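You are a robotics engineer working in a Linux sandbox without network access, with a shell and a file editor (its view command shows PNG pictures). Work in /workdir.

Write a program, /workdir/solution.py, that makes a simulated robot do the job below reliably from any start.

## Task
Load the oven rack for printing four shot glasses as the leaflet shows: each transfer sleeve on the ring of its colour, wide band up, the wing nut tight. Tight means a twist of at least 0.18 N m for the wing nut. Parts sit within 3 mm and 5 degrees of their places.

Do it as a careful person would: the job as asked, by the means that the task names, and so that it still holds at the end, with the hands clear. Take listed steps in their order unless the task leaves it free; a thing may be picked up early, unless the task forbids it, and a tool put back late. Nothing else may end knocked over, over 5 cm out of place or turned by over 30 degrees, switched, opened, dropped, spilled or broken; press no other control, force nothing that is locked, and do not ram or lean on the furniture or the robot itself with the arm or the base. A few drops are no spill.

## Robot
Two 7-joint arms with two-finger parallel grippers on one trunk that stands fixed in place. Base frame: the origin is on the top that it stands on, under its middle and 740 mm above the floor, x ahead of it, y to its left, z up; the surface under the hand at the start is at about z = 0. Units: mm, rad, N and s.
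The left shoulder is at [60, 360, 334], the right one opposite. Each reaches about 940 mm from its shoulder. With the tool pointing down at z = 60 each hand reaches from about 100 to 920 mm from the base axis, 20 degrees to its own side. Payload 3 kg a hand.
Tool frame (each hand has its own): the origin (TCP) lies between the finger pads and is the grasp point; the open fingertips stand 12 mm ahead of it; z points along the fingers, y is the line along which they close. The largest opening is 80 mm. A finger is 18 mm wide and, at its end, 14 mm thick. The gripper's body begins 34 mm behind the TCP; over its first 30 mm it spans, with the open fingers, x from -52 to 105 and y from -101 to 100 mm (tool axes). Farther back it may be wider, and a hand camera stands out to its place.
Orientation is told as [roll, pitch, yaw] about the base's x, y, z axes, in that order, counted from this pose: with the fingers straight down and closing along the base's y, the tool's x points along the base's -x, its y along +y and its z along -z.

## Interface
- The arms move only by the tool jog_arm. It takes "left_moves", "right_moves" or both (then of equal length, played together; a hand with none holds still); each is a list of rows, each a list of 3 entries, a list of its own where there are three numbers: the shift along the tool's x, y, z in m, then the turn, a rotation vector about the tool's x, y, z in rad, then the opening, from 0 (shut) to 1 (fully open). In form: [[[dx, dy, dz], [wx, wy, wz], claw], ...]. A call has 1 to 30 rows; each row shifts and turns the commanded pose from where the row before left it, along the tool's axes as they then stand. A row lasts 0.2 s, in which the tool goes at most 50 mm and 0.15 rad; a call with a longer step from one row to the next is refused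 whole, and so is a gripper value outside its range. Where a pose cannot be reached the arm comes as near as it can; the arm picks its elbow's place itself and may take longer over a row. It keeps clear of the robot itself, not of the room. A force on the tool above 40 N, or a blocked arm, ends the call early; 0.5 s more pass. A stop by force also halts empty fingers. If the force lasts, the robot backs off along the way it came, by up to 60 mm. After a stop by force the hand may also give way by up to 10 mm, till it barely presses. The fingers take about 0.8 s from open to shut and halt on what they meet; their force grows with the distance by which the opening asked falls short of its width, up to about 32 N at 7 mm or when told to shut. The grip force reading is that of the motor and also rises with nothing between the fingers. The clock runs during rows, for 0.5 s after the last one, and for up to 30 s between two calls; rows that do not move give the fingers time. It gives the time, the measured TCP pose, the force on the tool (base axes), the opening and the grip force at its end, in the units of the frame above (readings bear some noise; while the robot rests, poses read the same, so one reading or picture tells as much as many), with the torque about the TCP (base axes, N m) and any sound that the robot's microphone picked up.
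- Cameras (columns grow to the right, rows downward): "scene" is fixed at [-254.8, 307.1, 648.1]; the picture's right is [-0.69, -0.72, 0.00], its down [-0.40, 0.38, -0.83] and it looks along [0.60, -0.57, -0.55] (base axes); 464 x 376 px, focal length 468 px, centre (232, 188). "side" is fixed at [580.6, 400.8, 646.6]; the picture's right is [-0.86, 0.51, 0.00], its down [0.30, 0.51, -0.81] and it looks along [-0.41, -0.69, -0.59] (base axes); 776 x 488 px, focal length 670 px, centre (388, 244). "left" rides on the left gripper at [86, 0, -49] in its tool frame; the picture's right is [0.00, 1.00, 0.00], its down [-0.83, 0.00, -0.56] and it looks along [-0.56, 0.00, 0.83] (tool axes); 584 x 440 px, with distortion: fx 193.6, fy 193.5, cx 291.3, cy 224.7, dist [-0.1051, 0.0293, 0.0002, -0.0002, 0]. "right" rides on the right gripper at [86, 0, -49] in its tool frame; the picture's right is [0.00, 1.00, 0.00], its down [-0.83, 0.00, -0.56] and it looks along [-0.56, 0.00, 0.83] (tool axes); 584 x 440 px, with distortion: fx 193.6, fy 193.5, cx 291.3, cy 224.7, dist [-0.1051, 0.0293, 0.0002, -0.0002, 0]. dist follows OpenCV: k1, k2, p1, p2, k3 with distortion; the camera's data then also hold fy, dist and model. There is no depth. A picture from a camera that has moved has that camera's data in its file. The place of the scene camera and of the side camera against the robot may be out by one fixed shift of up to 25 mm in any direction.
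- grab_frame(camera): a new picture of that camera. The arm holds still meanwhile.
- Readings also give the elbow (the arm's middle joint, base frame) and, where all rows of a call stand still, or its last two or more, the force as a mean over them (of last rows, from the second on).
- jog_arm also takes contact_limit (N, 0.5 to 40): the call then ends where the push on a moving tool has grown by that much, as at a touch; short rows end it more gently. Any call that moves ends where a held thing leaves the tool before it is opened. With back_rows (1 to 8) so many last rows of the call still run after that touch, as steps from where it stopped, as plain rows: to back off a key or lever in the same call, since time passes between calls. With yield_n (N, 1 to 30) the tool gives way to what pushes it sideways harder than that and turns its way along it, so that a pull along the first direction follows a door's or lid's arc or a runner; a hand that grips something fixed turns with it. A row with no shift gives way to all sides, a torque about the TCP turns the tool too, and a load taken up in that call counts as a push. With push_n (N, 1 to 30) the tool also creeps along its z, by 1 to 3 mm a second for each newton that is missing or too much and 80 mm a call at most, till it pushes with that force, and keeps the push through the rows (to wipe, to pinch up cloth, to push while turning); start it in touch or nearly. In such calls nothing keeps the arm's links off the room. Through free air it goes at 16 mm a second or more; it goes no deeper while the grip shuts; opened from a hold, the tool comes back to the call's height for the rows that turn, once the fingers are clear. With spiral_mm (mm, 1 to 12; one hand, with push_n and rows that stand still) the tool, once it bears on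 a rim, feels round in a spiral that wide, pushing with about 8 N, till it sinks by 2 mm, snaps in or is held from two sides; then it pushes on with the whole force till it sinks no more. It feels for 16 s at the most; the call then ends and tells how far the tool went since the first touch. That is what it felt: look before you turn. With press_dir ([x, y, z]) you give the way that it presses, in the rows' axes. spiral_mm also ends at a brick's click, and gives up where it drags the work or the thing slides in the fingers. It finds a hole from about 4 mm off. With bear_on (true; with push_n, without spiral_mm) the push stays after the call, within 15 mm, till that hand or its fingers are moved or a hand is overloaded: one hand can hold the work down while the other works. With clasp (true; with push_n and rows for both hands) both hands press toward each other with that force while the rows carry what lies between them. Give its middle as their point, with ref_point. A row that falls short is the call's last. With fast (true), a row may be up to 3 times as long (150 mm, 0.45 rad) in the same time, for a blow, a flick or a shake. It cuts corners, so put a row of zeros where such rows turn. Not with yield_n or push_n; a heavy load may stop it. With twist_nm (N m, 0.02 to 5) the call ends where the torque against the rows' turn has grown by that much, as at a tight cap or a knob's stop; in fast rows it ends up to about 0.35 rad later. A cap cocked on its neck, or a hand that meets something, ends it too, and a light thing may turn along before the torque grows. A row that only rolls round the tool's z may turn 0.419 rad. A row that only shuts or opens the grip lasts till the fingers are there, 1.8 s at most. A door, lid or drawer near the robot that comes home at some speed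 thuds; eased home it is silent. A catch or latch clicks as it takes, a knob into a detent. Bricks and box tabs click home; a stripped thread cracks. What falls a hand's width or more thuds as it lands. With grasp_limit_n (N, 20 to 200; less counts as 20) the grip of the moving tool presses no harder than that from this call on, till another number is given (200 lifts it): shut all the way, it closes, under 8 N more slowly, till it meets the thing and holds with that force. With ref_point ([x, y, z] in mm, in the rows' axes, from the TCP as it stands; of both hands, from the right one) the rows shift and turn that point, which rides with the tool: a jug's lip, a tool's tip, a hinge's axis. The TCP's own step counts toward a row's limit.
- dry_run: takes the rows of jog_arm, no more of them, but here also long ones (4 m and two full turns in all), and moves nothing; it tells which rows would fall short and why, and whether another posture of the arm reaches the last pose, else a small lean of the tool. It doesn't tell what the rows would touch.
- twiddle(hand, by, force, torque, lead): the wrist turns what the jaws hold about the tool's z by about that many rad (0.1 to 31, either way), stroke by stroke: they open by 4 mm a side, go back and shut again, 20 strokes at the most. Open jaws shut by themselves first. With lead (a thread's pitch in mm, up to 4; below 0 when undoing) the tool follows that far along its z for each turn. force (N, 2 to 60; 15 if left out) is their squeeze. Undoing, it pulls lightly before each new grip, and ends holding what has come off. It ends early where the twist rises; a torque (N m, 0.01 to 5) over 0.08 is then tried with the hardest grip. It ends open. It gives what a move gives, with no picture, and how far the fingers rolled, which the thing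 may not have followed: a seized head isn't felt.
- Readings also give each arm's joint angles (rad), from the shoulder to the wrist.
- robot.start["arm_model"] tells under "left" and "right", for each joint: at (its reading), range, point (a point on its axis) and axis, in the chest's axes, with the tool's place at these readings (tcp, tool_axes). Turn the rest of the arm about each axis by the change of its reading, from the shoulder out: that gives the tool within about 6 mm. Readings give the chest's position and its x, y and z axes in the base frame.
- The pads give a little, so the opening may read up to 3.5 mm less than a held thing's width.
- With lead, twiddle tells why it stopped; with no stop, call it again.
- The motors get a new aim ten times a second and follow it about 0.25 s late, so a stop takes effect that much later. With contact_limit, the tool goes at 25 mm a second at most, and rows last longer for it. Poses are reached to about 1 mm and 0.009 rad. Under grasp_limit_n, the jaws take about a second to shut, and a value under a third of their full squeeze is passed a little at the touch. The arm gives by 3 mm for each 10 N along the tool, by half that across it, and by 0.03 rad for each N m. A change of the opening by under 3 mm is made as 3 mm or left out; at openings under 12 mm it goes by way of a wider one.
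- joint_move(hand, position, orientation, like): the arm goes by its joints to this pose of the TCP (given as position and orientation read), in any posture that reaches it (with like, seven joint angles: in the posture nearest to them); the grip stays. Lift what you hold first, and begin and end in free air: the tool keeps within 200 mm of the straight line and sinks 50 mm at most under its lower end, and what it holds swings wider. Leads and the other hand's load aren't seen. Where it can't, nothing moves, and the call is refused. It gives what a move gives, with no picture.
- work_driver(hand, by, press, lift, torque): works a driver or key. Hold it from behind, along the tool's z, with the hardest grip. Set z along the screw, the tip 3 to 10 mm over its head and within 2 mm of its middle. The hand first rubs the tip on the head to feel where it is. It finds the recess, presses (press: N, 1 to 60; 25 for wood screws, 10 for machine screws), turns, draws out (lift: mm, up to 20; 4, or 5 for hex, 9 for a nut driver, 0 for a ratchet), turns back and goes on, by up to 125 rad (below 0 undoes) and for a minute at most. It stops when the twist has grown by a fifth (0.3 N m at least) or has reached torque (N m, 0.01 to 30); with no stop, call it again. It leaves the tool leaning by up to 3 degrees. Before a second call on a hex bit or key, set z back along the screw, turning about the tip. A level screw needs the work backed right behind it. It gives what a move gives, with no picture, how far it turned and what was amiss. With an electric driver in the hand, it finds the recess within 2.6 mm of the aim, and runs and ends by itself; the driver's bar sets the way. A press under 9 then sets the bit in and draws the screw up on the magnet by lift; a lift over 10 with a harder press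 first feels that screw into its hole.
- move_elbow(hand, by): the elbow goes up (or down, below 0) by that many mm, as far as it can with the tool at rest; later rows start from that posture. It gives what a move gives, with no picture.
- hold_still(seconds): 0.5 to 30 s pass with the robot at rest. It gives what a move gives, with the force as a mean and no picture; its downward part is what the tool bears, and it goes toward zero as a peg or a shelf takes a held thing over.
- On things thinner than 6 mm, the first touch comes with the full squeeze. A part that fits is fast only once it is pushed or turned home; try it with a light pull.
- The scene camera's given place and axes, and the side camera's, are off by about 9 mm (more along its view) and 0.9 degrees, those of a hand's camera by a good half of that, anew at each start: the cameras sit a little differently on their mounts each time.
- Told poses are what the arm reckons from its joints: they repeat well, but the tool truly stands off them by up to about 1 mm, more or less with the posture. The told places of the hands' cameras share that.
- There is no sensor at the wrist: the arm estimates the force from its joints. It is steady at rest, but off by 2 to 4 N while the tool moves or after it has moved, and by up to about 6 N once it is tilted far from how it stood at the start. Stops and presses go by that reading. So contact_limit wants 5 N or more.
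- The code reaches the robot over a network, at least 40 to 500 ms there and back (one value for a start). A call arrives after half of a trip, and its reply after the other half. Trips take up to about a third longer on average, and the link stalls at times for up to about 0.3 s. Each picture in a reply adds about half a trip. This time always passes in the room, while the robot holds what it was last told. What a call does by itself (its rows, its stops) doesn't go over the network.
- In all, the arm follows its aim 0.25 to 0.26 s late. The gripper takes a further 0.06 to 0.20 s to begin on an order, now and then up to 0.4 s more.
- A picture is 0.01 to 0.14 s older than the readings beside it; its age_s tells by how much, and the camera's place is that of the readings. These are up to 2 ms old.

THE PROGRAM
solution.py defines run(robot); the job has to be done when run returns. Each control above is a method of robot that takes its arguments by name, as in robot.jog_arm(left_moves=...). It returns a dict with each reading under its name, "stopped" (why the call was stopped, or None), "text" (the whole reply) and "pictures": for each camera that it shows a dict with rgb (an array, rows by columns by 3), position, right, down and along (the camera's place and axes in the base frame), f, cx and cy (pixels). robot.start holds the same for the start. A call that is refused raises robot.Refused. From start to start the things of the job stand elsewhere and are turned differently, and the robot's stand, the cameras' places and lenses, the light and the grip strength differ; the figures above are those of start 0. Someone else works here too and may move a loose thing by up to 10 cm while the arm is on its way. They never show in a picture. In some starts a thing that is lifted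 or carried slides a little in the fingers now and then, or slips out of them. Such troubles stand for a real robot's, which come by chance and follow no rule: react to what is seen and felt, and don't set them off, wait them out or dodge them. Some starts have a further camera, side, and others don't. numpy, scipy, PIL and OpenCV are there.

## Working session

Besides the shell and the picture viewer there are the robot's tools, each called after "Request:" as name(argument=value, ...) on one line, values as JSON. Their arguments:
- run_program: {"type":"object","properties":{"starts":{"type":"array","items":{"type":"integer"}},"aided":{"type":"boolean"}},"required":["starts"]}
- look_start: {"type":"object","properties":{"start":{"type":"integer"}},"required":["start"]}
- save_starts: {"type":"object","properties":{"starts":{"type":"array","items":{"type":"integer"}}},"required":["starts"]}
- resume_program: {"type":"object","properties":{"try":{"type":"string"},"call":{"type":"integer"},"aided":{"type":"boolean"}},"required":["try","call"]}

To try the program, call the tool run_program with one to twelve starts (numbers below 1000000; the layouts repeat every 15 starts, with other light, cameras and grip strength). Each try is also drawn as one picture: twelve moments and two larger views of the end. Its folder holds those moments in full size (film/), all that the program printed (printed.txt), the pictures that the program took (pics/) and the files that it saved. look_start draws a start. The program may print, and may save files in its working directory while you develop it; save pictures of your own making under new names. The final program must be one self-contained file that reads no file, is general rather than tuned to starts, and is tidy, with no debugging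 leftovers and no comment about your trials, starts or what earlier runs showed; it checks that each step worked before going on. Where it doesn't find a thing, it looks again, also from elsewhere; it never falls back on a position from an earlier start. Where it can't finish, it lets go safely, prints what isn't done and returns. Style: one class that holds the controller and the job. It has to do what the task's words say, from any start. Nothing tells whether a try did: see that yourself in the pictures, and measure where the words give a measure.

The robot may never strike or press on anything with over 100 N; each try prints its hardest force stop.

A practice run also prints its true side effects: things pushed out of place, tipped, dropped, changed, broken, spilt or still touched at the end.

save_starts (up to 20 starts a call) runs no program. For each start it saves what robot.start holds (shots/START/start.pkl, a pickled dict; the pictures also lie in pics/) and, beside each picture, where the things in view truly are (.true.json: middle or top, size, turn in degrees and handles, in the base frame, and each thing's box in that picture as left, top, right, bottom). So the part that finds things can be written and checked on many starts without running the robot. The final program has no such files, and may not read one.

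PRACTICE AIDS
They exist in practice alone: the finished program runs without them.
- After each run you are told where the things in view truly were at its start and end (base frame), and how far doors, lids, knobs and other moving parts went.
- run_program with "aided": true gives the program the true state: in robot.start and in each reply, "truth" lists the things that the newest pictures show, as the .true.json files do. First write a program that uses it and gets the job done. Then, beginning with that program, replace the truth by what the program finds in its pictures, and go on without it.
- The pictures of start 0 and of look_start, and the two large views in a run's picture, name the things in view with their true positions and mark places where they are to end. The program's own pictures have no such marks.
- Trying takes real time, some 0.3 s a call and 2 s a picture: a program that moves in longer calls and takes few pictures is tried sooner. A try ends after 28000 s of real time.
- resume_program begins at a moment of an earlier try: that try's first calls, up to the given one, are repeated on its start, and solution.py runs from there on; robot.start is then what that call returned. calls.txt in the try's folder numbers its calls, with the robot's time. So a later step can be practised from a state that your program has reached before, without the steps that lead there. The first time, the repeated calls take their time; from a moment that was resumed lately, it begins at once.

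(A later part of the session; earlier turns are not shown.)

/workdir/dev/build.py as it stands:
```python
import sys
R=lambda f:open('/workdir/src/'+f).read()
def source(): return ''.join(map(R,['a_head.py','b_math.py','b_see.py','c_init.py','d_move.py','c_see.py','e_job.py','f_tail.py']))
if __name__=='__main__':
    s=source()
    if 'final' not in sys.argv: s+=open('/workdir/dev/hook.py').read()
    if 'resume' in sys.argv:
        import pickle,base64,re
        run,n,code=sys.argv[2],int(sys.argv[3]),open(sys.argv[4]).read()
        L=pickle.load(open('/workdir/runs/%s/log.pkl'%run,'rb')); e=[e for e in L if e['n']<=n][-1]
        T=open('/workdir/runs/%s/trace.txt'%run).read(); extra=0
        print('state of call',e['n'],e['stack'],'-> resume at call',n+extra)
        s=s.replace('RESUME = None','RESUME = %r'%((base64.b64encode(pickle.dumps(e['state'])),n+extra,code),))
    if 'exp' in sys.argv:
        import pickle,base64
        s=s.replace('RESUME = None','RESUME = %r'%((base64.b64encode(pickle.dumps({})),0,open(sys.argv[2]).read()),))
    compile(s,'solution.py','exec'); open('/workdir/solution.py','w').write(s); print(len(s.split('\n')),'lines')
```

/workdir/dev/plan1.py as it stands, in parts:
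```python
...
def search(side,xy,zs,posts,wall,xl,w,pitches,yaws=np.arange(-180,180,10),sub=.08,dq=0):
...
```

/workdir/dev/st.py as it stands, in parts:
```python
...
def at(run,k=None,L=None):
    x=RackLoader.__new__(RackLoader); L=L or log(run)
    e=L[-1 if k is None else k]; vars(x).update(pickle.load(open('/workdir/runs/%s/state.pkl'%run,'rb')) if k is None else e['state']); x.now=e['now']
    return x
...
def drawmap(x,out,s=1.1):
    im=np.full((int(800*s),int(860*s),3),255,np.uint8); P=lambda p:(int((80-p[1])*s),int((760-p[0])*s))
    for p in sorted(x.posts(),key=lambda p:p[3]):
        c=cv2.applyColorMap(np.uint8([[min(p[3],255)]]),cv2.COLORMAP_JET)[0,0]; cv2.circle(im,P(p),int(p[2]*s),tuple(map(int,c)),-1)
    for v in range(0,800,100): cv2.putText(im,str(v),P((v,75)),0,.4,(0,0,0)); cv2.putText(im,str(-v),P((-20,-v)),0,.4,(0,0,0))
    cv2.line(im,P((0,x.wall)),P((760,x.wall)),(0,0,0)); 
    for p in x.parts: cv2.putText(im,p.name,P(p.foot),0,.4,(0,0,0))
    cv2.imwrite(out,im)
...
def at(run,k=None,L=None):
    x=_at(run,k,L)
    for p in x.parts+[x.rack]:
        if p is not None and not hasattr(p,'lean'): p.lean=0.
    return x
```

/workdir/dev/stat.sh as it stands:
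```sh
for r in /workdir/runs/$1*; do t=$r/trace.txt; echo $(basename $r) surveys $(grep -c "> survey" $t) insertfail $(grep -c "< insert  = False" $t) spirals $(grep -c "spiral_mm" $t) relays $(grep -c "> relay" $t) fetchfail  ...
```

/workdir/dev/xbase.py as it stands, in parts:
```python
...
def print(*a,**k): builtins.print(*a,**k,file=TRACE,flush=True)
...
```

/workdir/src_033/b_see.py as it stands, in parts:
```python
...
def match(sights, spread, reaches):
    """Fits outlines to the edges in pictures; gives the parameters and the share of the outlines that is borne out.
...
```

Request:
run_program(starts=[69,70,71,72,73,74,75,76,77,78,79,80], aided=true)

```text
start 69: the program ran to its end; ended at 851 s after 547 calls; force stops 0; side effects: none; picture: runs/035_start69/film.png
truly, at the start (base frame, mm): oven rack middle [247.0, -384.0, 59.0], turned -92.0 degrees; white shot glass middle [227.0, -507.0, 40.0], turned -86.0 degrees; sunrise transfer sleeve middle [362.0, -554.0, 37.0], turned -94.0 degrees; silicone wrap middle [226.0, -247.0, 32.0], turned -96.0 degrees; white shot glass middle [299.0, -519.0, 40.0], turned -87.0 degrees; flower transfer sleeve middle [182.0, -594.0, 37.0], turned -54.0 degrees; silicone wrap middle [222.0, -173.0, 32.0], turned -90.0 degrees; white shot glass middle [404.0, -435.0, 40.0], turned -102.0 degrees; mountain transfer sleeve middle [407.0, -626.0, 37.0], turned -72.0 degrees; silicone wrap middle [302.0, -238.0, 32.0], turned -92.0 degrees; white shot glass middle [429.0, -518.0, 40.0], turned -113.0 degrees; wave transfer sleeve middle [265.0, -606.0, 37.0], turned -48.0 degrees; silicone wrap middle [311.0, -141.0, 32.0], turned -87.0 degrees; hold-down cross middle [413.0, -201.0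, 8.0], turned -87.0 degrees; wing nut middle [377.0, -328.0, 11.0], turned -32.0 degrees; shipping label middle [412.0, -65.0, 75.0], turned -90.0 degrees
truly, at the end (base frame, mm): oven rack middle [266.0, -363.0, 59.0], turned -89.0 degrees; white shot glass middle [310.0, -405.0, 48.0], turned -107.0 degrees; sunrise transfer sleeve middle [221.0, -321.0, 45.0], turned -99.0 degrees; silicone wrap middle [309.0, -404.0, 40.0], turned -122.0 degrees; white shot glass middle [308.0, -318.0, 48.0], turned -133.0 degrees; flower transfer sleeve middle [223.0, -407.0, 45.0], turned -131.0 degrees; silicone wrap middle [309.0, -319.0, 40.0], turned -151.0 degrees; white shot glass middle [224.0, -407.0, 48.0], turned 143.0 degrees; mountain transfer sleeve middle [310.0, -404.0, 45.0], turned -130.0 degrees; silicone wrap middle [223.0, -408.0, 40.0], turned -115.0 degrees; white shot glass middle [222.0, -322.0, 48.0], turned -144.0 degrees; wave transfer sleeve middle [309.0, -319.0, 45.0], turned -100.0 degrees; silicone wrap middle [220.0, -322.0, 40.0], turned -14.0 degrees; hold-down cross middle [267.0, -362.0, 96.0], turned 1.0 degrees; wing nut middle [266.0, -363.0, 115.0], turned -74.0 degrees
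The rack is loaded and the wing nut is tight.

start 70: the program ran to its end; ended at 704 s after 498 calls; force stops 0; side effects: none; picture: runs/035_start70/film.png
truly, at the start (base frame, mm): oven rack middle [257.0, -394.0, 59.0], turned -92.0 degrees; white shot glass middle [206.0, -523.0, 40.0], turned -79.0 degrees; sunrise transfer sleeve middle [365.0, -625.0, 37.0], turned -85.0 degrees; silicone wrap middle [221.0, -237.0, 32.0], turned -89.0 degrees; white shot glass middle [291.0, -518.0, 40.0], turned -91.0 degrees; flower transfer sleeve middle [149.0, -621.0, 37.0], turned -77.0 degrees; silicone wrap middle [134.0, -159.0, 32.0], turned -119.0 degrees; white shot glass middle [419.0, -455.0, 40.0], turned -86.0 degrees; mountain transfer sleeve middle [454.0, -584.0, 37.0], turned -35.0 degrees; silicone wrap middle [291.0, -247.0, 32.0], turned -89.0 degrees; white shot glass middle [431.0, -514.0, 40.0], turned -92.0 degrees; wave transfer sleeve middle [278.0, -574.0, 37.0], turned -2.0 degrees; silicone wrap middle [306.0, -158.0, 32.0], turned -79.0 degrees; hold-down cross middle [429.0, -227.0, 8.0], turned -93.0 degrees; wing nut middle [468.0, -380.0, 11.0], turned -31.0 degrees; shipping label middle [412.0, -65.0, 75.0], turned -90.0 degrees
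truly, at the end (base frame, mm): oven rack middle [281.0, -382.0, 59.0], turned -90.0 degrees; white shot glass middle [325.0, -424.0, 48.0], turned -109.0 degrees; sunrise transfer sleeve middle [238.0, -338.0, 45.0], turned -102.0 degrees; silicone wrap middle [325.0, -423.0, 40.0], turned -103.0 degrees; white shot glass middle [324.0, -339.0, 48.0], turned -151.0 degrees; flower transfer sleeve middle [237.0, -425.0, 45.0], turned 140.0 degrees; silicone wrap middle [323.0, -340.0, 40.0], turned 164.0 degrees; white shot glass middle [238.0, -424.0, 48.0], turned 146.0 degrees; mountain transfer sleeve middle [325.0, -423.0, 45.0], turned -86.0 degrees; silicone wrap middle [238.0, -426.0, 40.0], turned -138.0 degrees; white shot glass middle [239.0, -338.0, 48.0], turned -17.0 degrees; wave transfer sleeve middle [323.0, -339.0, 45.0], turned -10.0 degrees; silicone wrap middle [238.0, -337.0, 40.0], turned -155.0 degrees; hold-down cross middle [281.0, -382.0, 96.0], turned 0.0 degrees; wing nut middle [281.0, -382.0, 115.0], turned 110.0 degrees
The rack is loaded and the wing nut is tight.

start 71: the program ran to its end; ended at 1004 s after 576 calls; force stops 0; side effects: none; picture: runs/035_start71/film.png
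truly, at the start (base frame, mm): oven rack middle [293.0, -384.0, 59.0], turned -89.0 degrees; white shot glass middle [130.0, -490.0, 40.0], turned -101.0 degrees; sunrise transfer sleeve middle [366.0, -599.0, 37.0], turned -89.0 degrees; silicone wrap middle [150.0, -267.0, 32.0], turned -106.0 degrees; white shot glass middle [248.0, -513.0, 40.0], turned -80.0 degrees; flower transfer sleeve middle [100.0, -583.0, 37.0], turned -84.0 degrees; silicone wrap middle [234.0, -191.0, 32.0], turned -78.0 degrees; white shot glass middle [341.0, -525.0, 40.0], turned -89.0 degrees; mountain transfer sleeve middle [443.0, -622.0, 37.0], turned -67.0 degrees; silicone wrap middle [305.0, -248.0, 32.0], turned -90.0 degrees; white shot glass middle [430.0, -510.0, 40.0], turned -112.0 degrees; wave transfer sleeve middle [291.0, -603.0, 37.0], turned -37.0 degrees; silicone wrap middle [322.0, -174.0, 32.0], turned -85.0 degrees; hold-down cross middle [424.0, -225.0, 8.0], turned -87.0 degrees; wing nut middle [443.0, -449.0, 11.0], turned -36.0 degrees; leaflet middle [585.0, -441.0, 139.0], turned -90.0 degrees
truly, at the end (base frame, mm): oven rack middle [293.0, -382.0, 59.0], turned -89.0 degrees; white shot glass middle [337.0, -425.0, 48.0], turned -115.0 degrees; sunrise transfer sleeve middle [250.0, -341.0, 45.0], turned -119.0 degrees; silicone wrap middle [337.0, -424.0, 40.0], turned 169.0 degrees; white shot glass middle [336.0, -339.0, 48.0], turned -79.0 degrees; flower transfer sleeve middle [251.0, -426.0, 45.0], turned -143.0 degrees; silicone wrap middle [336.0, -340.0, 40.0], turned -103.0 degrees; white shot glass middle [251.0, -426.0, 48.0], turned -178.0 degrees; mountain transfer sleeve middle [337.0, -424.0, 45.0], turned 174.0 degrees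; silicone wrap middle [250.0, -427.0, 40.0], turned -155.0 degrees; white shot glass middle [249.0, -341.0, 48.0], turned 152.0 degrees; wave transfer sleeve middle [336.0, -339.0, 45.0], turned -26.0 degrees; silicone wrap middle [250.0, -341.0, 40.0], turned 158.0 degrees; hold-down cross middle [294.0, -382.0, 96.0], turned 91.0 degrees; wing nut middle [293.0, -382.0, 115.0], turned 123.0 degrees
The rack is loaded and the wing nut is tight.

start 72: the program ran to its end; ended at 782 s after 537 calls; force stops 0; side effects: none; picture: runs/035_start72/film.png
truly, at the start (base frame, mm): oven rack middle [259.0, -403.0, 59.0], turned -93.0 degrees; white shot glass middle [229.0, -533.0, 40.0], turned -92.0 degrees; sunrise transfer sleeve middle [364.0, -609.0, 37.0], turned -84.0 degrees; silicone wrap middle [218.0, -250.0, 32.0], turned -88.0 degrees; white shot glass middle [292.0, -534.0, 40.0], turned -89.0 degrees; silicone wrap middle [134.0, -160.0, 32.0], turned -78.0 degrees; white shot glass middle [443.0, -446.0, 40.0], turned -108.0 degrees; mountain transfer sleeve middle [457.0, -539.0, 37.0], turned -23.0 degrees; silicone wrap middle [321.0, -257.0, 32.0], turned -96.0 degrees; white shot glass middle [367.0, -528.0, 40.0], turned -90.0 degrees; wave transfer sleeve middle [288.0, -595.0, 37.0], turned 6.0 degrees; silicone wrap middle [280.0, -151.0, 32.0], turned -72.0 degrees; hold-down cross middle [429.0, -213.0, 8.0], turned -80.0 degrees; wing nut middle [429.0, -312.0, 11.0], turned -17.0 degrees; shipping label middle [412.0, -65.0, 75.0], turned -90.0 degrees; label feeder middle [438.0, -65.0, 38.0], turned -90.0 degrees
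truly, at the end (base frame, mm): oven rack middle [285.0, -392.0, 59.0], turned -93.0 degrees; white shot glass middle [324.0, -437.0, 48.0], turned -125.0 degrees; sunrise transfer sleeve middle [244.0, -345.0, 45.0], turned -105.0 degrees; silicone wrap middle [325.0, -438.0, 40.0], turned -97.0 degrees; white shot glass middle [330.0, -352.0, 48.0], turned -159.0 degrees; flower transfer sleeve middle [239.0, -433.0, 45.0], turned -101.0 degrees; silicone wrap middle [330.0, -352.0, 40.0], turned -167.0 degrees; white shot glass middle [245.0, -346.0, 48.0], turned -127.0 degrees; mountain transfer sleeve middle [325.0, -437.0, 45.0], turned -101.0 degrees; silicone wrap middle [243.0, -345.0, 40.0], turned 170.0 degrees; white shot glass middle [240.0, -432.0, 48.0], turned 162.0 degrees; wave transfer sleeve middle [330.0, -353.0, 45.0], turned 9.0 degrees; silicone wrap middle [238.0, -433.0, 40.0], turned -120.0 degrees; hold-down cross middle [284.0, -391.0, 96.0], turned -93.0 degrees; wing nut middle [285.0, -392.0, 115.0], turned -20.0 degrees
The rack is loaded and the wing nut is tight.

start 73: the program ran to its end; ended at 735 s after 507 calls; force stops 0; side effects: none; picture: runs/035_start73/film.png
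truly, at the start (base frame, mm): oven rack middle [269.0, -391.0, 59.0], turned -89.0 degrees; white shot glass middle [229.0, -532.0, 40.0], turned -96.0 degrees; sunrise transfer sleeve middle [362.0, -598.0, 37.0], turned -90.0 degrees; silicone wrap middle [219.0, -258.0, 32.0], turned -92.0 degrees; white shot glass middle [290.0, -526.0, 40.0], turned -90.0 degrees; flower transfer sleeve middle [91.0, -480.0, 37.0], turned -92.0 degrees; silicone wrap middle [161.0, -162.0, 32.0], turned -93.0 degrees; white shot glass middle [439.0, -470.0, 40.0], turned -85.0 degrees; mountain transfer sleeve middle [443.0, -629.0, 37.0], turned -59.0 degrees; silicone wrap middle [298.0, -252.0, 32.0], turned -96.0 degrees; white shot glass middle [420.0, -526.0, 40.0], turned -92.0 degrees; wave transfer sleeve middle [259.0, -604.0, 37.0], turned -54.0 degrees; silicone wrap middle [293.0, -146.0, 32.0], turned -86.0 degrees; hold-down cross middle [419.0, -216.0, 8.0], turned -94.0 degrees; wing nut middle [427.0, -393.0, 11.0], turned 2.0 degrees; shipping label middle [412.0, -65.0, 75.0], turned -90.0 degrees
truly, at the end (base frame, mm): oven rack middle [282.0, -382.0, 59.0], turned -93.0 degrees; white shot glass middle [323.0, -427.0, 48.0], turned -129.0 degrees; sunrise transfer sleeve middle [241.0, -337.0, 45.0], turned -107.0 degrees; silicone wrap middle [323.0, -425.0, 40.0], turned -123.0 degrees; white shot glass middle [327.0, -341.0, 48.0], turned -100.0 degrees; flower transfer sleeve middle [237.0, -423.0, 45.0], turned -123.0 degrees; silicone wrap middle [327.0, -342.0, 40.0], turned -133.0 degrees; white shot glass middle [237.0, -422.0, 48.0], turned 123.0 degrees; mountain transfer sleeve middle [323.0, -426.0, 45.0], turned 177.0 degrees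; silicone wrap middle [236.0, -423.0, 40.0], turned -146.0 degrees; white shot glass middle [241.0, -338.0, 48.0], turned 108.0 degrees; wave transfer sleeve middle [327.0, -341.0, 45.0], turned -39.0 degrees; silicone wrap middle [241.0, -336.0, 40.0], turned -157.0 degrees; hold-down cross middle [282.0, -381.0, 96.0], turned -3.0 degrees; wing nut middle [282.0, -382.0, 115.0], turned -44.0 degrees
The rack is loaded and the wing nut is tight.

start 74: the program ran to its end; ended at 847 s after 548 calls; force stops 0; side effects: none; picture: runs/035_start74/film.png
truly, at the start (base frame, mm): oven rack middle [255.0, -380.0, 59.0], turned -87.0 degrees; white shot glass middle [161.0, -513.0, 40.0], turned -75.0 degrees; sunrise transfer sleeve middle [366.0, -614.0, 37.0], turned -85.0 degrees; silicone wrap middle [223.0, -245.0, 32.0], turned -91.0 degrees; white shot glass middle [280.0, -516.0, 40.0], turned -86.0 degrees; flower transfer sleeve middle [162.0, -581.0, 37.0], turned -53.0 degrees; silicone wrap middle [200.0, -149.0, 32.0], turned -107.0 degrees; white shot glass middle [358.0, -534.0, 40.0], turned -93.0 degrees; mountain transfer sleeve middle [434.0, -626.0, 37.0], turned -46.0 degrees; silicone wrap middle [305.0, -245.0, 32.0], turned -92.0 degrees; white shot glass middle [446.0, -501.0, 40.0], turned -55.0 degrees; wave transfer sleeve middle [247.0, -594.0, 37.0], turned -63.0 degrees; silicone wrap middle [303.0, -154.0, 32.0], turned -86.0 degrees; hold-down cross middle [419.0, -244.0, 8.0], turned -92.0 degrees; wing nut middle [420.0, -429.0, 11.0], turned -5.0 degrees; shipping label middle [412.0, -65.0, 75.0], turned -90.0 degrees
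truly, at the end (base frame, mm): oven rack middle [284.0, -390.0, 59.0], turned -87.0 degrees; white shot glass middle [329.0, -431.0, 48.0], turned -72.0 degrees; sunrise transfer sleeve middle [239.0, -349.0, 45.0], turned -99.0 degrees; silicone wrap middle [330.0, -433.0, 40.0], turned -99.0 degrees; white shot glass middle [325.0, -345.0, 48.0], turned -90.0 degrees; flower transfer sleeve middle [244.0, -436.0, 45.0], turned -116.0 degrees; silicone wrap middle [324.0, -344.0, 40.0], turned -178.0 degrees; white shot glass middle [244.0, -436.0, 48.0], turned -165.0 degrees; mountain transfer sleeve middle [329.0, -432.0, 45.0], turned -83.0 degrees; silicone wrap middle [244.0, -436.0, 40.0], turned -146.0 degrees; white shot glass middle [239.0, -350.0, 48.0], turned -67.0 degrees; wave transfer sleeve middle [324.0, -345.0, 45.0], turned -105.0 degrees; silicone wrap middle [239.0, -349.0, 40.0], turned 85.0 degrees; hold-down cross middle [283.0, -391.0, 96.0], turned 2.0 degrees; wing nut middle [284.0, -391.0, 115.0], turned -25.0 degrees
The rack is loaded and the wing nut is tight.

start 75: the program ran to its end; ended at 862 s after 572 calls; force stops 0; side effects: none; picture: runs/035_start75/film.png
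truly, at the start (base frame, mm): oven rack middle [234.0, -286.0, 59.0], turned -90.0 degrees; white shot glass middle [179.0, -428.0, 40.0], turned -70.0 degrees; sunrise transfer sleeve middle [370.0, -455.0, 37.0], turned -89.0 degrees; silicone wrap middle [223.0, -147.0, 32.0], turned -76.0 degrees; white shot glass middle [292.0, -414.0, 40.0], turned -76.0 degrees; flower transfer sleeve middle [160.0, -494.0, 37.0], turned -84.0 degrees; silicone wrap middle [106.0, -93.0, 32.0], turned -85.0 degrees; white shot glass middle [446.0, -367.0, 40.0], turned -96.0 degrees; mountain transfer sleeve middle [464.0, -524.0, 37.0], turned -86.0 degrees; silicone wrap middle [299.0, -148.0, 32.0], turned -80.0 degrees; white shot glass middle [371.0, -392.0, 40.0], turned -81.0 degrees; wave transfer sleeve middle [302.0, -522.0, 37.0], turned -15.0 degrees; silicone wrap middle [275.0, -54.0, 32.0], turned -96.0 degrees; hold-down cross middle [456.0, -108.0, 8.0], turned -102.0 degrees; wing nut middle [369.0, -242.0, 11.0], turned -18.0 degrees; shipping label middle [412.0, 35.0, 75.0], turned -90.0 degrees
truly, at the end (base frame, mm): oven rack middle [254.0, -265.0, 59.0], turned -88.0 degrees; white shot glass middle [296.0, -222.0, 48.0], turned 14.0 degrees; sunrise transfer sleeve middle [209.0, -225.0, 45.0], turned -77.0 degrees; silicone wrap middle [296.0, -223.0, 40.0], turned -92.0 degrees; white shot glass middle [297.0, -307.0, 48.0], turned -60.0 degrees; flower transfer sleeve middle [212.0, -311.0, 45.0], turned -119.0 degrees; silicone wrap middle [297.0, -306.0, 40.0], turned 0.0 degrees; white shot glass middle [212.0, -310.0, 48.0], turned 131.0 degrees; mountain transfer sleeve middle [297.0, -306.0, 45.0], turned -144.0 degrees; silicone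 wrap middle [208.0, -225.0, 40.0], turned -99.0 degrees; white shot glass middle [209.0, -224.0, 48.0], turned -72.0 degrees; wave transfer sleeve middle [296.0, -222.0, 45.0], turned -46.0 degrees; silicone wrap middle [211.0, -311.0, 40.0], turned 136.0 degrees; hold-down cross middle [253.0, -265.0, 96.0], turned 1.0 degrees; wing nut middle [254.0, -265.0, 115.0], turned -57.0 degrees
The rack is loaded and the wing nut is tight.

start 76: the program ran to its end; ended at 763 s after 336 calls; force stops 0; side effects: none; picture: runs/035_start76/film.png
truly, at the start (base frame, mm): oven rack middle [291.0, -398.0, 59.0], turned -94.0 degrees; white shot glass middle [159.0, -516.0, 40.0], turned -101.0 degrees; sunrise transfer sleeve middle [361.0, -618.0, 37.0], turned -89.0 degrees; silicone wrap middle [179.0, -243.0, 32.0], turned -71.0 degrees; white shot glass middle [236.0, -532.0, 40.0], turned -91.0 degrees; flower transfer sleeve middle [108.0, -588.0, 37.0], turned -101.0 degrees; silicone wrap middle [209.0, -145.0, 32.0], turned -96.0 degrees; white shot glass middle [436.0, -427.0, 40.0], turned -63.0 degrees; mountain transfer sleeve middle [437.0, -595.0, 37.0], turned -39.0 degrees; silicone wrap middle [299.0, -257.0, 32.0], turned -101.0 degrees; white shot glass middle [454.0, -502.0, 40.0], turned -60.0 degrees; wave transfer sleeve middle [303.0, -536.0, 37.0], turned -28.0 degrees; silicone wrap middle [289.0, -176.0, 32.0], turned -61.0 degrees; hold-down cross middle [426.0, -220.0, 8.0], turned -96.0 degrees; wing nut middle [439.0, -345.0, 11.0], turned 4.0 degrees; shipping label middle [412.0, -65.0, 75.0], turned -90.0 degrees
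truly, at the end (base frame, mm): oven rack middle [291.0, -398.0, 59.0], turned -94.0 degrees; white shot glass middle [108.0, -536.0, 19.0], turned -67.0 degrees; sunrise transfer sleeve middle [361.0, -618.0, 37.0], turned -89.0 degrees; silicone wrap middle [179.0, -243.0, 32.0], turned -71.0 degrees; white shot glass middle [336.0, -357.0, 48.0], turned -95.0 degrees; flower transfer sleeve middle [108.0, -588.0, 37.0], turned -101.0 degrees; silicone wrap middle [209.0, -145.0, 32.0], turned -96.0 degrees; white shot glass middle [246.0, -438.0, 48.0], turned 152.0 degrees; mountain transfer sleeve middle [437.0, -595.0, 37.0], turned -39.0 degrees; silicone wrap middle [299.0, -257.0, 32.0], turned -101.0 degrees; white shot glass middle [251.0, -352.0, 48.0], turned -161.0 degrees; wave transfer sleeve middle [303.0, -536.0, 37.0], turned -28.0 degrees; silicone wrap middle [289.0, -176.0, 32.0], turned -61.0 degrees; hold-down cross middle [426.0, -220.0, 8.0], turned -96.0 degrees; wing nut middle [439.0, -345.0, 11.0], turned 4.0 degrees
Stopped: a glass would not go on the rack. Not done: put on every glass, put on every sleeve, put on every wrap, put on every cross, put on every nut, tighten the wing nut.

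start 77: the program ran to its end; ended at 822 s after 613 calls; force stops 0; side effects: none; picture: runs/035_start77/film.png
truly, at the start (base frame, mm): oven rack middle [239.0, -287.0, 59.0], turned -90.0 degrees; white shot glass middle [177.0, -419.0, 40.0], turned -105.0 degrees; sunrise transfer sleeve middle [303.0, -422.0, 37.0], turned -103.0 degrees; silicone wrap middle [237.0, -137.0, 32.0], turned -86.0 degrees; white shot glass middle [381.0, -329.0, 40.0], turned -99.0 degrees; flower transfer sleeve middle [218.0, -494.0, 37.0], turned -66.0 degrees; silicone wrap middle [101.0, -93.0, 32.0], turned -77.0 degrees; white shot glass middle [460.0, -367.0, 40.0], turned -110.0 degrees; mountain transfer sleeve middle [429.0, -486.0, 37.0], turned -58.0 degrees; silicone wrap middle [314.0, -138.0, 32.0], turned -77.0 degrees; white shot glass middle [371.0, -405.0, 40.0], turned -124.0 degrees; wave transfer sleeve middle [315.0, -494.0, 37.0], turned -20.0 degrees; silicone wrap middle [235.0, -46.0, 32.0], turned -90.0 degrees; hold-down cross middle [431.0, -116.0, 8.0], turned -93.0 degrees; wing nut middle [445.0, -304.0, 11.0], turned -2.0 degrees; leaflet middle [608.0, -245.0, 139.0], turned -92.0 degrees
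truly, at the end (base frame, mm): oven rack middle [268.0, -258.0, 59.0], turned -88.0 degrees; white shot glass middle [309.0, -214.0, 48.0], turned -13.0 degrees; sunrise transfer sleeve middle [223.0, -217.0, 45.0], turned -77.0 degrees; silicone wrap middle [311.0, -299.0, 40.0], turned -118.0 degrees; white shot glass middle [224.0, -217.0, 48.0], turned 7.0 degrees; flower transfer sleeve middle [226.0, -302.0, 45.0], turned -131.0 degrees; silicone wrap middle [307.0, -213.0, 40.0], turned 23.0 degrees; white shot glass middle [226.0, -302.0, 48.0], turned 87.0 degrees; mountain transfer sleeve middle [311.0, -300.0, 45.0], turned -107.0 degrees; silicone wrap middle [223.0, -217.0, 40.0], turned -47.0 degrees; white shot glass middle [312.0, -300.0, 48.0], turned -144.0 degrees; wave transfer sleeve middle [308.0, -214.0, 45.0], turned -26.0 degrees; silicone wrap middle [226.0, -302.0, 40.0], turned -138.0 degrees; hold-down cross middle [268.0, -258.0, 96.0], turned 92.0 degrees; wing nut middle [268.0, -258.0, 115.0], turned -27.0 degrees
The rack is loaded and the wing nut is tight.

start 78: the program ran to its end; ended at 946 s after 536 calls; force stops 0; side effects: none; picture: runs/035_start78/film.png
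truly, at the start (base frame, mm): oven rack middle [261.0, -397.0, 59.0], turned -90.0 degrees; sunrise transfer sleeve middle [359.0, -591.0, 37.0], turned -79.0 degrees; silicone wrap middle [229.0, -237.0, 32.0], turned -90.0 degrees; white shot glass middle [383.0, -430.0, 40.0], turned -91.0 degrees; flower transfer sleeve middle [209.0, -601.0, 37.0], turned -93.0 degrees; silicone wrap middle [117.0, -171.0, 32.0], turned -60.0 degrees; white shot glass middle [466.0, -409.0, 40.0], turned -71.0 degrees; mountain transfer sleeve middle [452.0, -551.0, 37.0], turned -60.0 degrees; silicone wrap middle [317.0, -263.0, 32.0], turned -82.0 degrees; white shot glass middle [450.0, -477.0, 40.0], turned -73.0 degrees; wave transfer sleeve middle [277.0, -615.0, 37.0], turned -49.0 degrees; silicone wrap middle [287.0, -151.0, 32.0], turned -73.0 degrees; hold-down cross middle [435.0, -229.0, 8.0], turned -83.0 degrees; wing nut middle [451.0, -331.0, 11.0], turned -10.0 degrees; shipping label middle [412.0, -65.0, 75.0], turned -90.0 degrees; label feeder middle [438.0, -65.0, 38.0], turned -90.0 degrees
truly, at the end (base frame, mm): oven rack middle [275.0, -380.0, 59.0], turned -90.0 degrees; white shot glass middle [317.0, -422.0, 48.0], turned -127.0 degrees; sunrise transfer sleeve middle [232.0, -336.0, 45.0], turned -95.0 degrees; silicone wrap middle [317.0, -337.0, 40.0], turned -122.0 degrees; white shot glass middle [317.0, -337.0, 48.0], turned -62.0 degrees; flower transfer sleeve middle [231.0, -423.0, 45.0], turned -175.0 degrees; silicone wrap middle [316.0, -424.0, 40.0], turned -166.0 degrees; white shot glass middle [232.0, -337.0, 48.0], turned -176.0 degrees; mountain transfer sleeve middle [317.0, -423.0, 45.0], turned 104.0 degrees; silicone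 wrap middle [232.0, -336.0, 40.0], turned 169.0 degrees; white shot glass middle [231.0, -423.0, 48.0], turned 130.0 degrees; wave transfer sleeve middle [317.0, -336.0, 45.0], turned -64.0 degrees; silicone wrap middle [231.0, -424.0, 40.0], turned -151.0 degrees; hold-down cross middle [274.0, -381.0, 96.0], turned -1.0 degrees; wing nut middle [274.0, -380.0, 115.0], turned 140.0 degrees
The rack is loaded and the wing nut is tight.

start 79: the program ran to its end; ended at 974 s after 591 calls; force stops 0; side effects: none; picture: runs/035_start79/film.png
truly, at the start (base frame, mm): oven rack middle [269.0, -400.0, 59.0], turned -92.0 degrees; white shot glass middle [128.0, -497.0, 40.0], turned -79.0 degrees; sunrise transfer sleeve middle [359.0, -607.0, 37.0], turned -94.0 degrees; silicone wrap middle [179.0, -263.0, 32.0], turned -100.0 degrees; white shot glass middle [286.0, -529.0, 40.0], turned -88.0 degrees; flower transfer sleeve middle [182.0, -627.0, 37.0], turned -102.0 degrees; silicone wrap middle [157.0, -143.0, 32.0], turned -91.0 degrees; white shot glass middle [407.0, -419.0, 40.0], turned -115.0 degrees; mountain transfer sleeve middle [449.0, -632.0, 37.0], turned -52.0 degrees; silicone wrap middle [277.0, -240.0, 32.0], turned -84.0 degrees; white shot glass middle [423.0, -515.0, 40.0], turned -64.0 degrees; wave transfer sleeve middle [347.0, -530.0, 37.0], turned -15.0 degrees; silicone wrap middle [268.0, -149.0, 32.0], turned -83.0 degrees; hold-down cross middle [422.0, -206.0, 8.0], turned -87.0 degrees; wing nut middle [446.0, -321.0, 11.0], turned -28.0 degrees; shipping label middle [412.0, -65.0, 75.0], turned -90.0 degrees
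truly, at the end (base frame, mm): oven rack middle [286.0, -394.0, 59.0], turned -93.0 degrees; white shot glass middle [326.0, -440.0, 48.0], turned -90.0 degrees; sunrise transfer sleeve middle [245.0, -350.0, 45.0], turned -111.0 degrees; silicone wrap middle [326.0, -439.0, 40.0], turned -138.0 degrees; white shot glass middle [330.0, -353.0, 48.0], turned -151.0 degrees; flower transfer sleeve middle [240.0, -436.0, 45.0], turned 145.0 degrees; silicone wrap middle [330.0, -353.0, 40.0], turned -141.0 degrees; white shot glass middle [240.0, -435.0, 48.0], turned 145.0 degrees; mountain transfer sleeve middle [326.0, -440.0, 45.0], turned 140.0 degrees; silicone wrap middle [239.0, -436.0, 40.0], turned -165.0 degrees; white shot glass middle [245.0, -349.0, 48.0], turned -157.0 degrees; wave transfer sleeve middle [330.0, -354.0, 45.0], turned -24.0 degrees; silicone wrap middle [246.0, -349.0, 40.0], turned -172.0 degrees; hold-down cross middle [286.0, -394.0, 96.0], turned -4.0 degrees; wing nut middle [286.0, -394.0, 115.0], turned 108.0 degrees
The rack is loaded and the wing nut is tight.

start 80: the program ran to its end; ended at 697 s after 529 calls; force stops 0; side effects: none; picture: runs/035_start80/film.png
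truly, at the start (base frame, mm): oven rack middle [245.0, -390.0, 59.0], turned -93.0 degrees; white shot glass middle [208.0, -525.0, 40.0], turned -97.0 degrees; sunrise transfer sleeve middle [363.0, -638.0, 37.0], turned -83.0 degrees; silicone wrap middle [220.0, -243.0, 32.0], turned -114.0 degrees; white shot glass middle [290.0, -532.0, 40.0], turned -94.0 degrees; flower transfer sleeve middle [171.0, -632.0, 37.0], turned -51.0 degrees; silicone wrap middle [169.0, -147.0, 32.0], turned -106.0 degrees; white shot glass middle [403.0, -463.0, 40.0], turned -78.0 degrees; mountain transfer sleeve middle [448.0, -568.0, 37.0], turned -65.0 degrees; silicone wrap middle [313.0, -253.0, 32.0], turned -97.0 degrees; white shot glass middle [377.0, -529.0, 40.0], turned -105.0 degrees; wave transfer sleeve middle [279.0, -599.0, 37.0], turned -47.0 degrees; silicone wrap middle [298.0, -154.0, 32.0], turned -82.0 degrees; hold-down cross middle [425.0, -210.0, 8.0], turned -84.0 degrees; wing nut middle [459.0, -346.0, 11.0], turned -53.0 degrees; shipping label middle [412.0, -65.0, 75.0], turned -90.0 degrees
truly, at the end (base frame, mm): oven rack middle [283.0, -384.0, 59.0], turned -93.0 degrees; white shot glass middle [322.0, -429.0, 48.0], turned -115.0 degrees; sunrise transfer sleeve middle [242.0, -338.0, 45.0], turned -102.0 degrees; silicone wrap middle [321.0, -428.0, 40.0], turned -142.0 degrees; white shot glass middle [328.0, -344.0, 48.0], turned -149.0 degrees; flower transfer sleeve middle [236.0, -425.0, 45.0], turned 155.0 degrees; silicone wrap middle [327.0, -344.0, 40.0], turned -130.0 degrees; white shot glass middle [237.0, -426.0, 48.0], turned 174.0 degrees; mountain transfer sleeve middle [322.0, -428.0, 45.0], turned 97.0 degrees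; silicone wrap middle [236.0, -426.0, 40.0], turned -140.0 degrees; white shot glass middle [243.0, -338.0, 48.0], turned -93.0 degrees; wave transfer sleeve middle [327.0, -344.0, 45.0], turned -97.0 degrees; silicone wrap middle [241.0, -338.0, 40.0], turned -163.0 degrees; hold-down cross middle [283.0, -384.0, 96.0], turned -4.0 degrees; wing nut middle [283.0, -384.0, 115.0], turned 108.0 degrees
The rack is loaded and the wing nut is tight.
```

```bash
cd /workdir; bash dev/stat.sh 035; grep -n "^ *> \(survey\|transfer\|relay\|plan_clear\)\|< \(transfer\|fetch\|deliver\|insert\|inspect\|sight\|shift_rack\|sight_rack\)[^=]*= False\|TRUTH.*tilt [1-9][0-9]\|held thing left\|< spot_fallen\|plan_next.*None" runs/035_start76/trace.txt | cut -c1-190 | head -40; cat > tmp/t36.py <<'EOF'
exec(open('/workdir/dev/st.py').read())
x=at(sys.argv[1]); print(x.wall, len(x.clutter)); drawmap(x,'/workdir/tmp/o.png',1.)
EOF
python tmp/t36.py 035_start76
```

```text
035_start69 surveys 1 insertfail 0 spirals 0 relays 0 fetchfail 0 delivfail 0 stands 1 left 0 leant 0 blocked 0 fallen 0 tracebacks 0
035_start70 surveys 1 insertfail 0 spirals 0 relays 0 fetchfail 0 delivfail 0 stands 0 left 0 leant 0 blocked 0 fallen 0 tracebacks 0
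035_start71 surveys 2 insertfail 0 spirals 0 relays 1 fetchfail 1 delivfail 0 stands 1 left 0 leant 0 blocked 0 fallen 0 tracebacks 0
035_start72 surveys 2 insertfail 0 spirals 0 relays 0 fetchfail 1 delivfail 0 stands 0 left 0 leant 0 blocked 0 fallen 0 tracebacks 0
035_start73 surveys 1 insertfail 0 spirals 0 relays 1 fetchfail 0 delivfail 0 stands 0 left 0 leant 0 blocked 0 fallen 0 tracebacks 0
035_start74 surveys 2 insertfail 0 spirals 0 relays 0 fetchfail 1 delivfail 0 stands 0 left 0 leant 0 blocked 0 fallen 0 tracebacks 0
035_start75 surveys 1 insertfail 0 spirals 0 relays 2 fetchfail 0 delivfail 0 stands 1 left 0 leant 0 blocked 0 fallen 0 tracebacks 0
035_start76 surveys 7 insertfail 0 spirals 0 relays 18 fetchfail 1 delivfail 0 stands 0 left 1 leant 0 blocked 0 fallen 6 tracebacks 0
035_start77 surveys 2 insertfail 0 spirals 0 relays 0 fetchfail 1 delivfail 0 stands 0 left 0 leant 0 blocked 0 fallen 0 tracebacks 0
035_start78 surveys 2 insertfail 0 spirals 0 relays 0 fetchfail 1 delivfail 0 stands 0 left 0 leant 0 blocked 0 fallen 0 tracebacks 0
035_start79 surveys 2 insertfail 1 spirals 0 relays 0 fetchfail 0 delivfail 1 stands 1 left 0 leant 0 blocked 0 fallen 0 tracebacks 0
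035_start80 surveys 1 insertfail 0 spirals 0 relays 0 fetchfail 0 delivfail 0 stands 0 left 0 leant 0 blocked 0 fallen 0 tracebacks 0
4:> survey 
41:  > transfer <glass [ 454.17 -501.83   -0.  ] y0 q0.90> <glass [ 250.44 -352.97    8.  ] y-3 @orange> {sort={height=80.00 radius=19.00 hold=70.00 opening=54.00 width=37.30 entry=38.00 sea
105:  > transfer <glass [ 435.97 -427.51    0.  ] y-0 q0.92> <glass [ 245.89 -438.94    8.39] y-3 @pink> {sort={height=80.00 radius=19.00 hold=70.00 opening=54.00 width=37.30 entry=38.00 sea
170:  > transfer <glass [ 235.73 -532.49    0.  ] y0 q0.91> <glass [ 336.52 -357.67    8.71] y-3 @blue> {sort={height=80.00 radius=19.00 hold=70.00 opening=54.00 width=37.30 entry=38.00 seat
220:  > transfer <glass [ 158.45 -516.94    0.  ] y-0 q0.92> <glass [ 331.29 -443.66    8.46] y-3 @green> {sort={height=80.00 radius=19.00 hold=70.00 opening=54.00 width=37.30 entry=38.00 se
235:      #110 jog_a r t178 [160.6, -518.4, 172.1] [0, 34, -38] F [1.7, 2.3, -2.0] Tz 0.06 w 0.0 33.2  STOP stopped in row 4 (right hand): the held thing left the tool; the commanded pose is
236:   < fetch  = False (6s)
238:  < transfer  = False (6s)
240: > survey glass
243:        TRUTH white shot glass [108.0, -536.0, 19.0] yaw -67.0 tilt 90 [-6.0, 44.0]
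300:  < spot_fallen [17] glass = [<glass [ 145.57 -519.78   19.  ] y203 tilt90.0>] (14s)
305:   > relay <glass [ 145.57 -519.78   19.  ] y203 tilt90.0> <glass [ 331.42 -443.51    8.46] y-3 @green> 0
309:   > plan_clearing <glass [ 145.57 -519.78   19.  ] y203 tilt90.0>
316:  < plan_next  = None
319:   > relay <glass [ 145.57 -519.78   19.  ] y203 tilt90.0> <glass [ 331.42 -443.51    8.46] y-3 @green> 0
323:   > plan_clearing <glass [ 145.57 -519.78   19.  ] y203 tilt90.0>
330:  < plan_next  = None
333:   > relay <glass [ 145.57 -519.78   19.  ] y203 tilt90.0> <glass [ 331.42 -443.51    8.46] y-3 @green> 0
337:   > plan_clearing <glass [ 145.57 -519.78   19.  ] y203 tilt90.0>
344:  < plan_next  = None
346: > survey glass
407:  < spot_fallen [17] glass = [<glass [ 145.61 -519.71   19.  ] y204 tilt90.0>] (25s)
412:   > relay <glass [ 145.61 -519.71   19.  ] y204 tilt90.0> <glass [ 331.4  -443.85    8.46] y-3 @green> 0
416:   > plan_clearing <glass [ 145.61 -519.71   19.  ] y204 tilt90.0>
423:  < plan_next  = None
426:   > relay <glass [ 145.61 -519.71   19.  ] y204 tilt90.0> <glass [ 331.4  -443.85    8.46] y-3 @green> 0
430:   > plan_clearing <glass [ 145.61 -519.71   19.  ] y204 tilt90.0>
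437:  < plan_next  = None
440:   > relay <glass [ 145.61 -519.71   19.  ] y204 tilt90.0> <glass [ 331.4  -443.85    8.46] y-3 @green> 0
444:   > plan_clearing <glass [ 145.61 -519.71   19.  ] y204 tilt90.0>
451:  < plan_next  = None
453: > survey glass
512:  < spot_fallen [17] glass = [<glass [ 145.29 -519.87   19.  ] y203 tilt90.0>] (13s)
517:   > relay <glass [ 145.29 -519.87   19.  ] y203 tilt90.0> <glass [ 331.2  -443.82    8.46] y-3 @green> 0
521:   > plan_clearing <glass [ 145.29 -519.87   19.  ] y203 tilt90.0>
528:  < plan_next  = None
531:   > relay <glass [ 145.29 -519.87   19.  ] y203 tilt90.0> <glass [ 331.2  -443.82    8.46] y-3 @green> 0
535:   > plan_clearing <glass [ 145.29 -519.87   19.  ] y203 tilt90.0>
542:  < plan_next  = None
545:   > relay <glass [ 145.29 -519.87   19.  ] y203 tilt90.0> <glass [ 331.2  -443.82    8.46] y-3 @green> 0
-691.0 446
```

View /workdir/tmp/o.png

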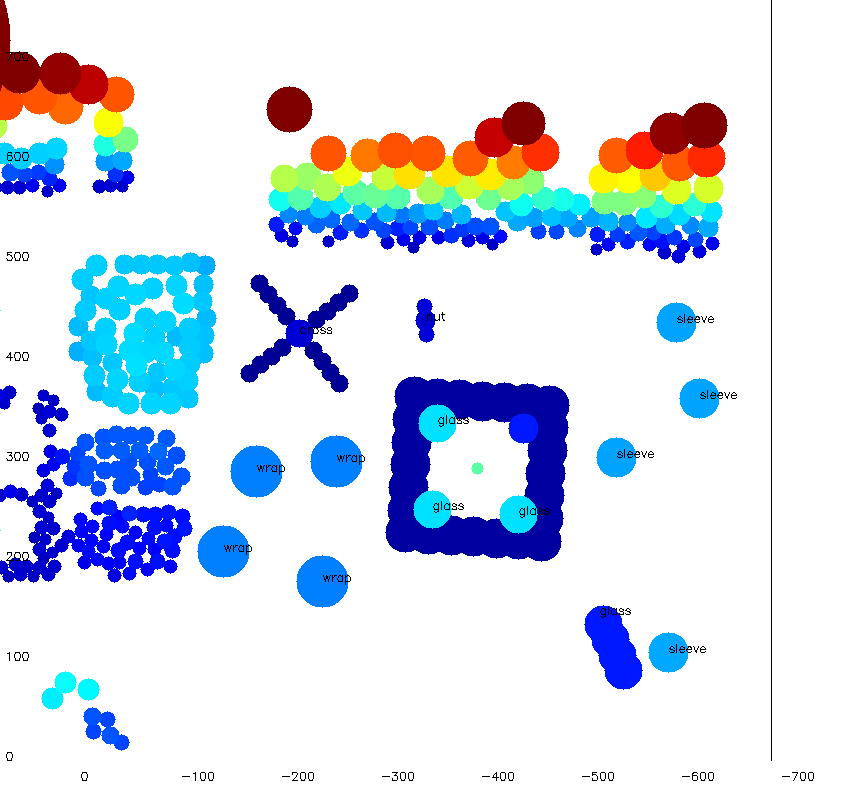

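```bash
cd /workdir; cat > tmp/t41.py <<'EOF'
import glob,re
n=0
for t in sorted(glob.glob('/workdir/runs/0*/trace.txt')):
    run=t.split('/')[-2]
    if run[:3] in('030','031') or run[:3]<'014': continue
    T=open(t).read().split('\n'); n+=1
    for i,l in enumerate(T):
        if 'held thing left' in l:
            tr=[m for m in T[:i] if '> transfer' in m]
            st=[m.strip()[:9] for m in T[:i] if re.match(r' *> (fetch|deliver|insert)',m)]
            part=re.search(r'<(\S+) \[([^\]]*)\]',tr[-1]).groups() if tr else None
            nxt=[m.strip()[6:] for m in T[i:i+60] if 'TRUTH' in m and part and part[0][:4].replace('glas','glass') in m]
            print(run,part and (part[0],[round(float(v)) for v in part[1].split()[:2]]),st[-1:],re.search(r'(jog_a|joint) . t\d+ (\[[^\]]*\])',l).groups(),'->',[re.sub(r'^[a-z \-]*','',m)[:48] for m in nxt[-1:]])
print(n)
EOF
python tmp/t41.py
```

```text
021_start6 ('nut', [442, -345]) ['> fetch <'] ('jog_a', '[441.9, -344.2, 40.8]') -> ['[439.0, -344.0, 165.0] yaw -1.0 tilt 0 [154.0, 1']
026_start13 ('glass', [439, -469]) ['> fetch <'] ('jog_a', '[433.8, -433.5, 164.6]') -> ['[436.0, -449.0, 40.0] yaw -88.0 tilt 0 [0.0, 80.']
026_start13 ('cross', [420, -214]) ['> deliver'] ('joint', '[314.5, -412.7, 167.9]') -> ['[375.0, -433.0, 15.0] yaw 9.0 tilt 6 [0.0, 29.0]']
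027_start16 ('glass', [436, -428]) ['> fetch <'] ('jog_a', '[435.9, -385.4, 180.1]') -> ['[298.0, -50.0, 23.0] yaw -88.0 tilt 0 [0.0, 45.0']
032_start43 ('sleeve:pink', [90, -481]) ['> fetch <'] ('jog_a', '[92.6, -484.6, 94.3]') -> []
033_start49 ('glass', [286, -528]) ['> fetch <'] ('jog_a', '[287.8, -526.1, 161.5]') -> ['[298.0, -50.0, 23.0] yaw -88.0 tilt 0 [0.0, 45.0']
034_start67 ('sleeve:orange', [434, -407]) ['> deliver'] ('joint', '[461.2, -331.3, 182.0]') -> ['[455.0, -357.0, 37.0] yaw -103.0 tilt 0 [0.0, 74']
035_start76 ('glass', [158, -517]) ['> fetch <'] ('jog_a', '[160.6, -518.4, 172.1]') -> ['[108.0, -536.0, 19.0] yaw -67.0 tilt 90 [-6.0, 4']
82
```

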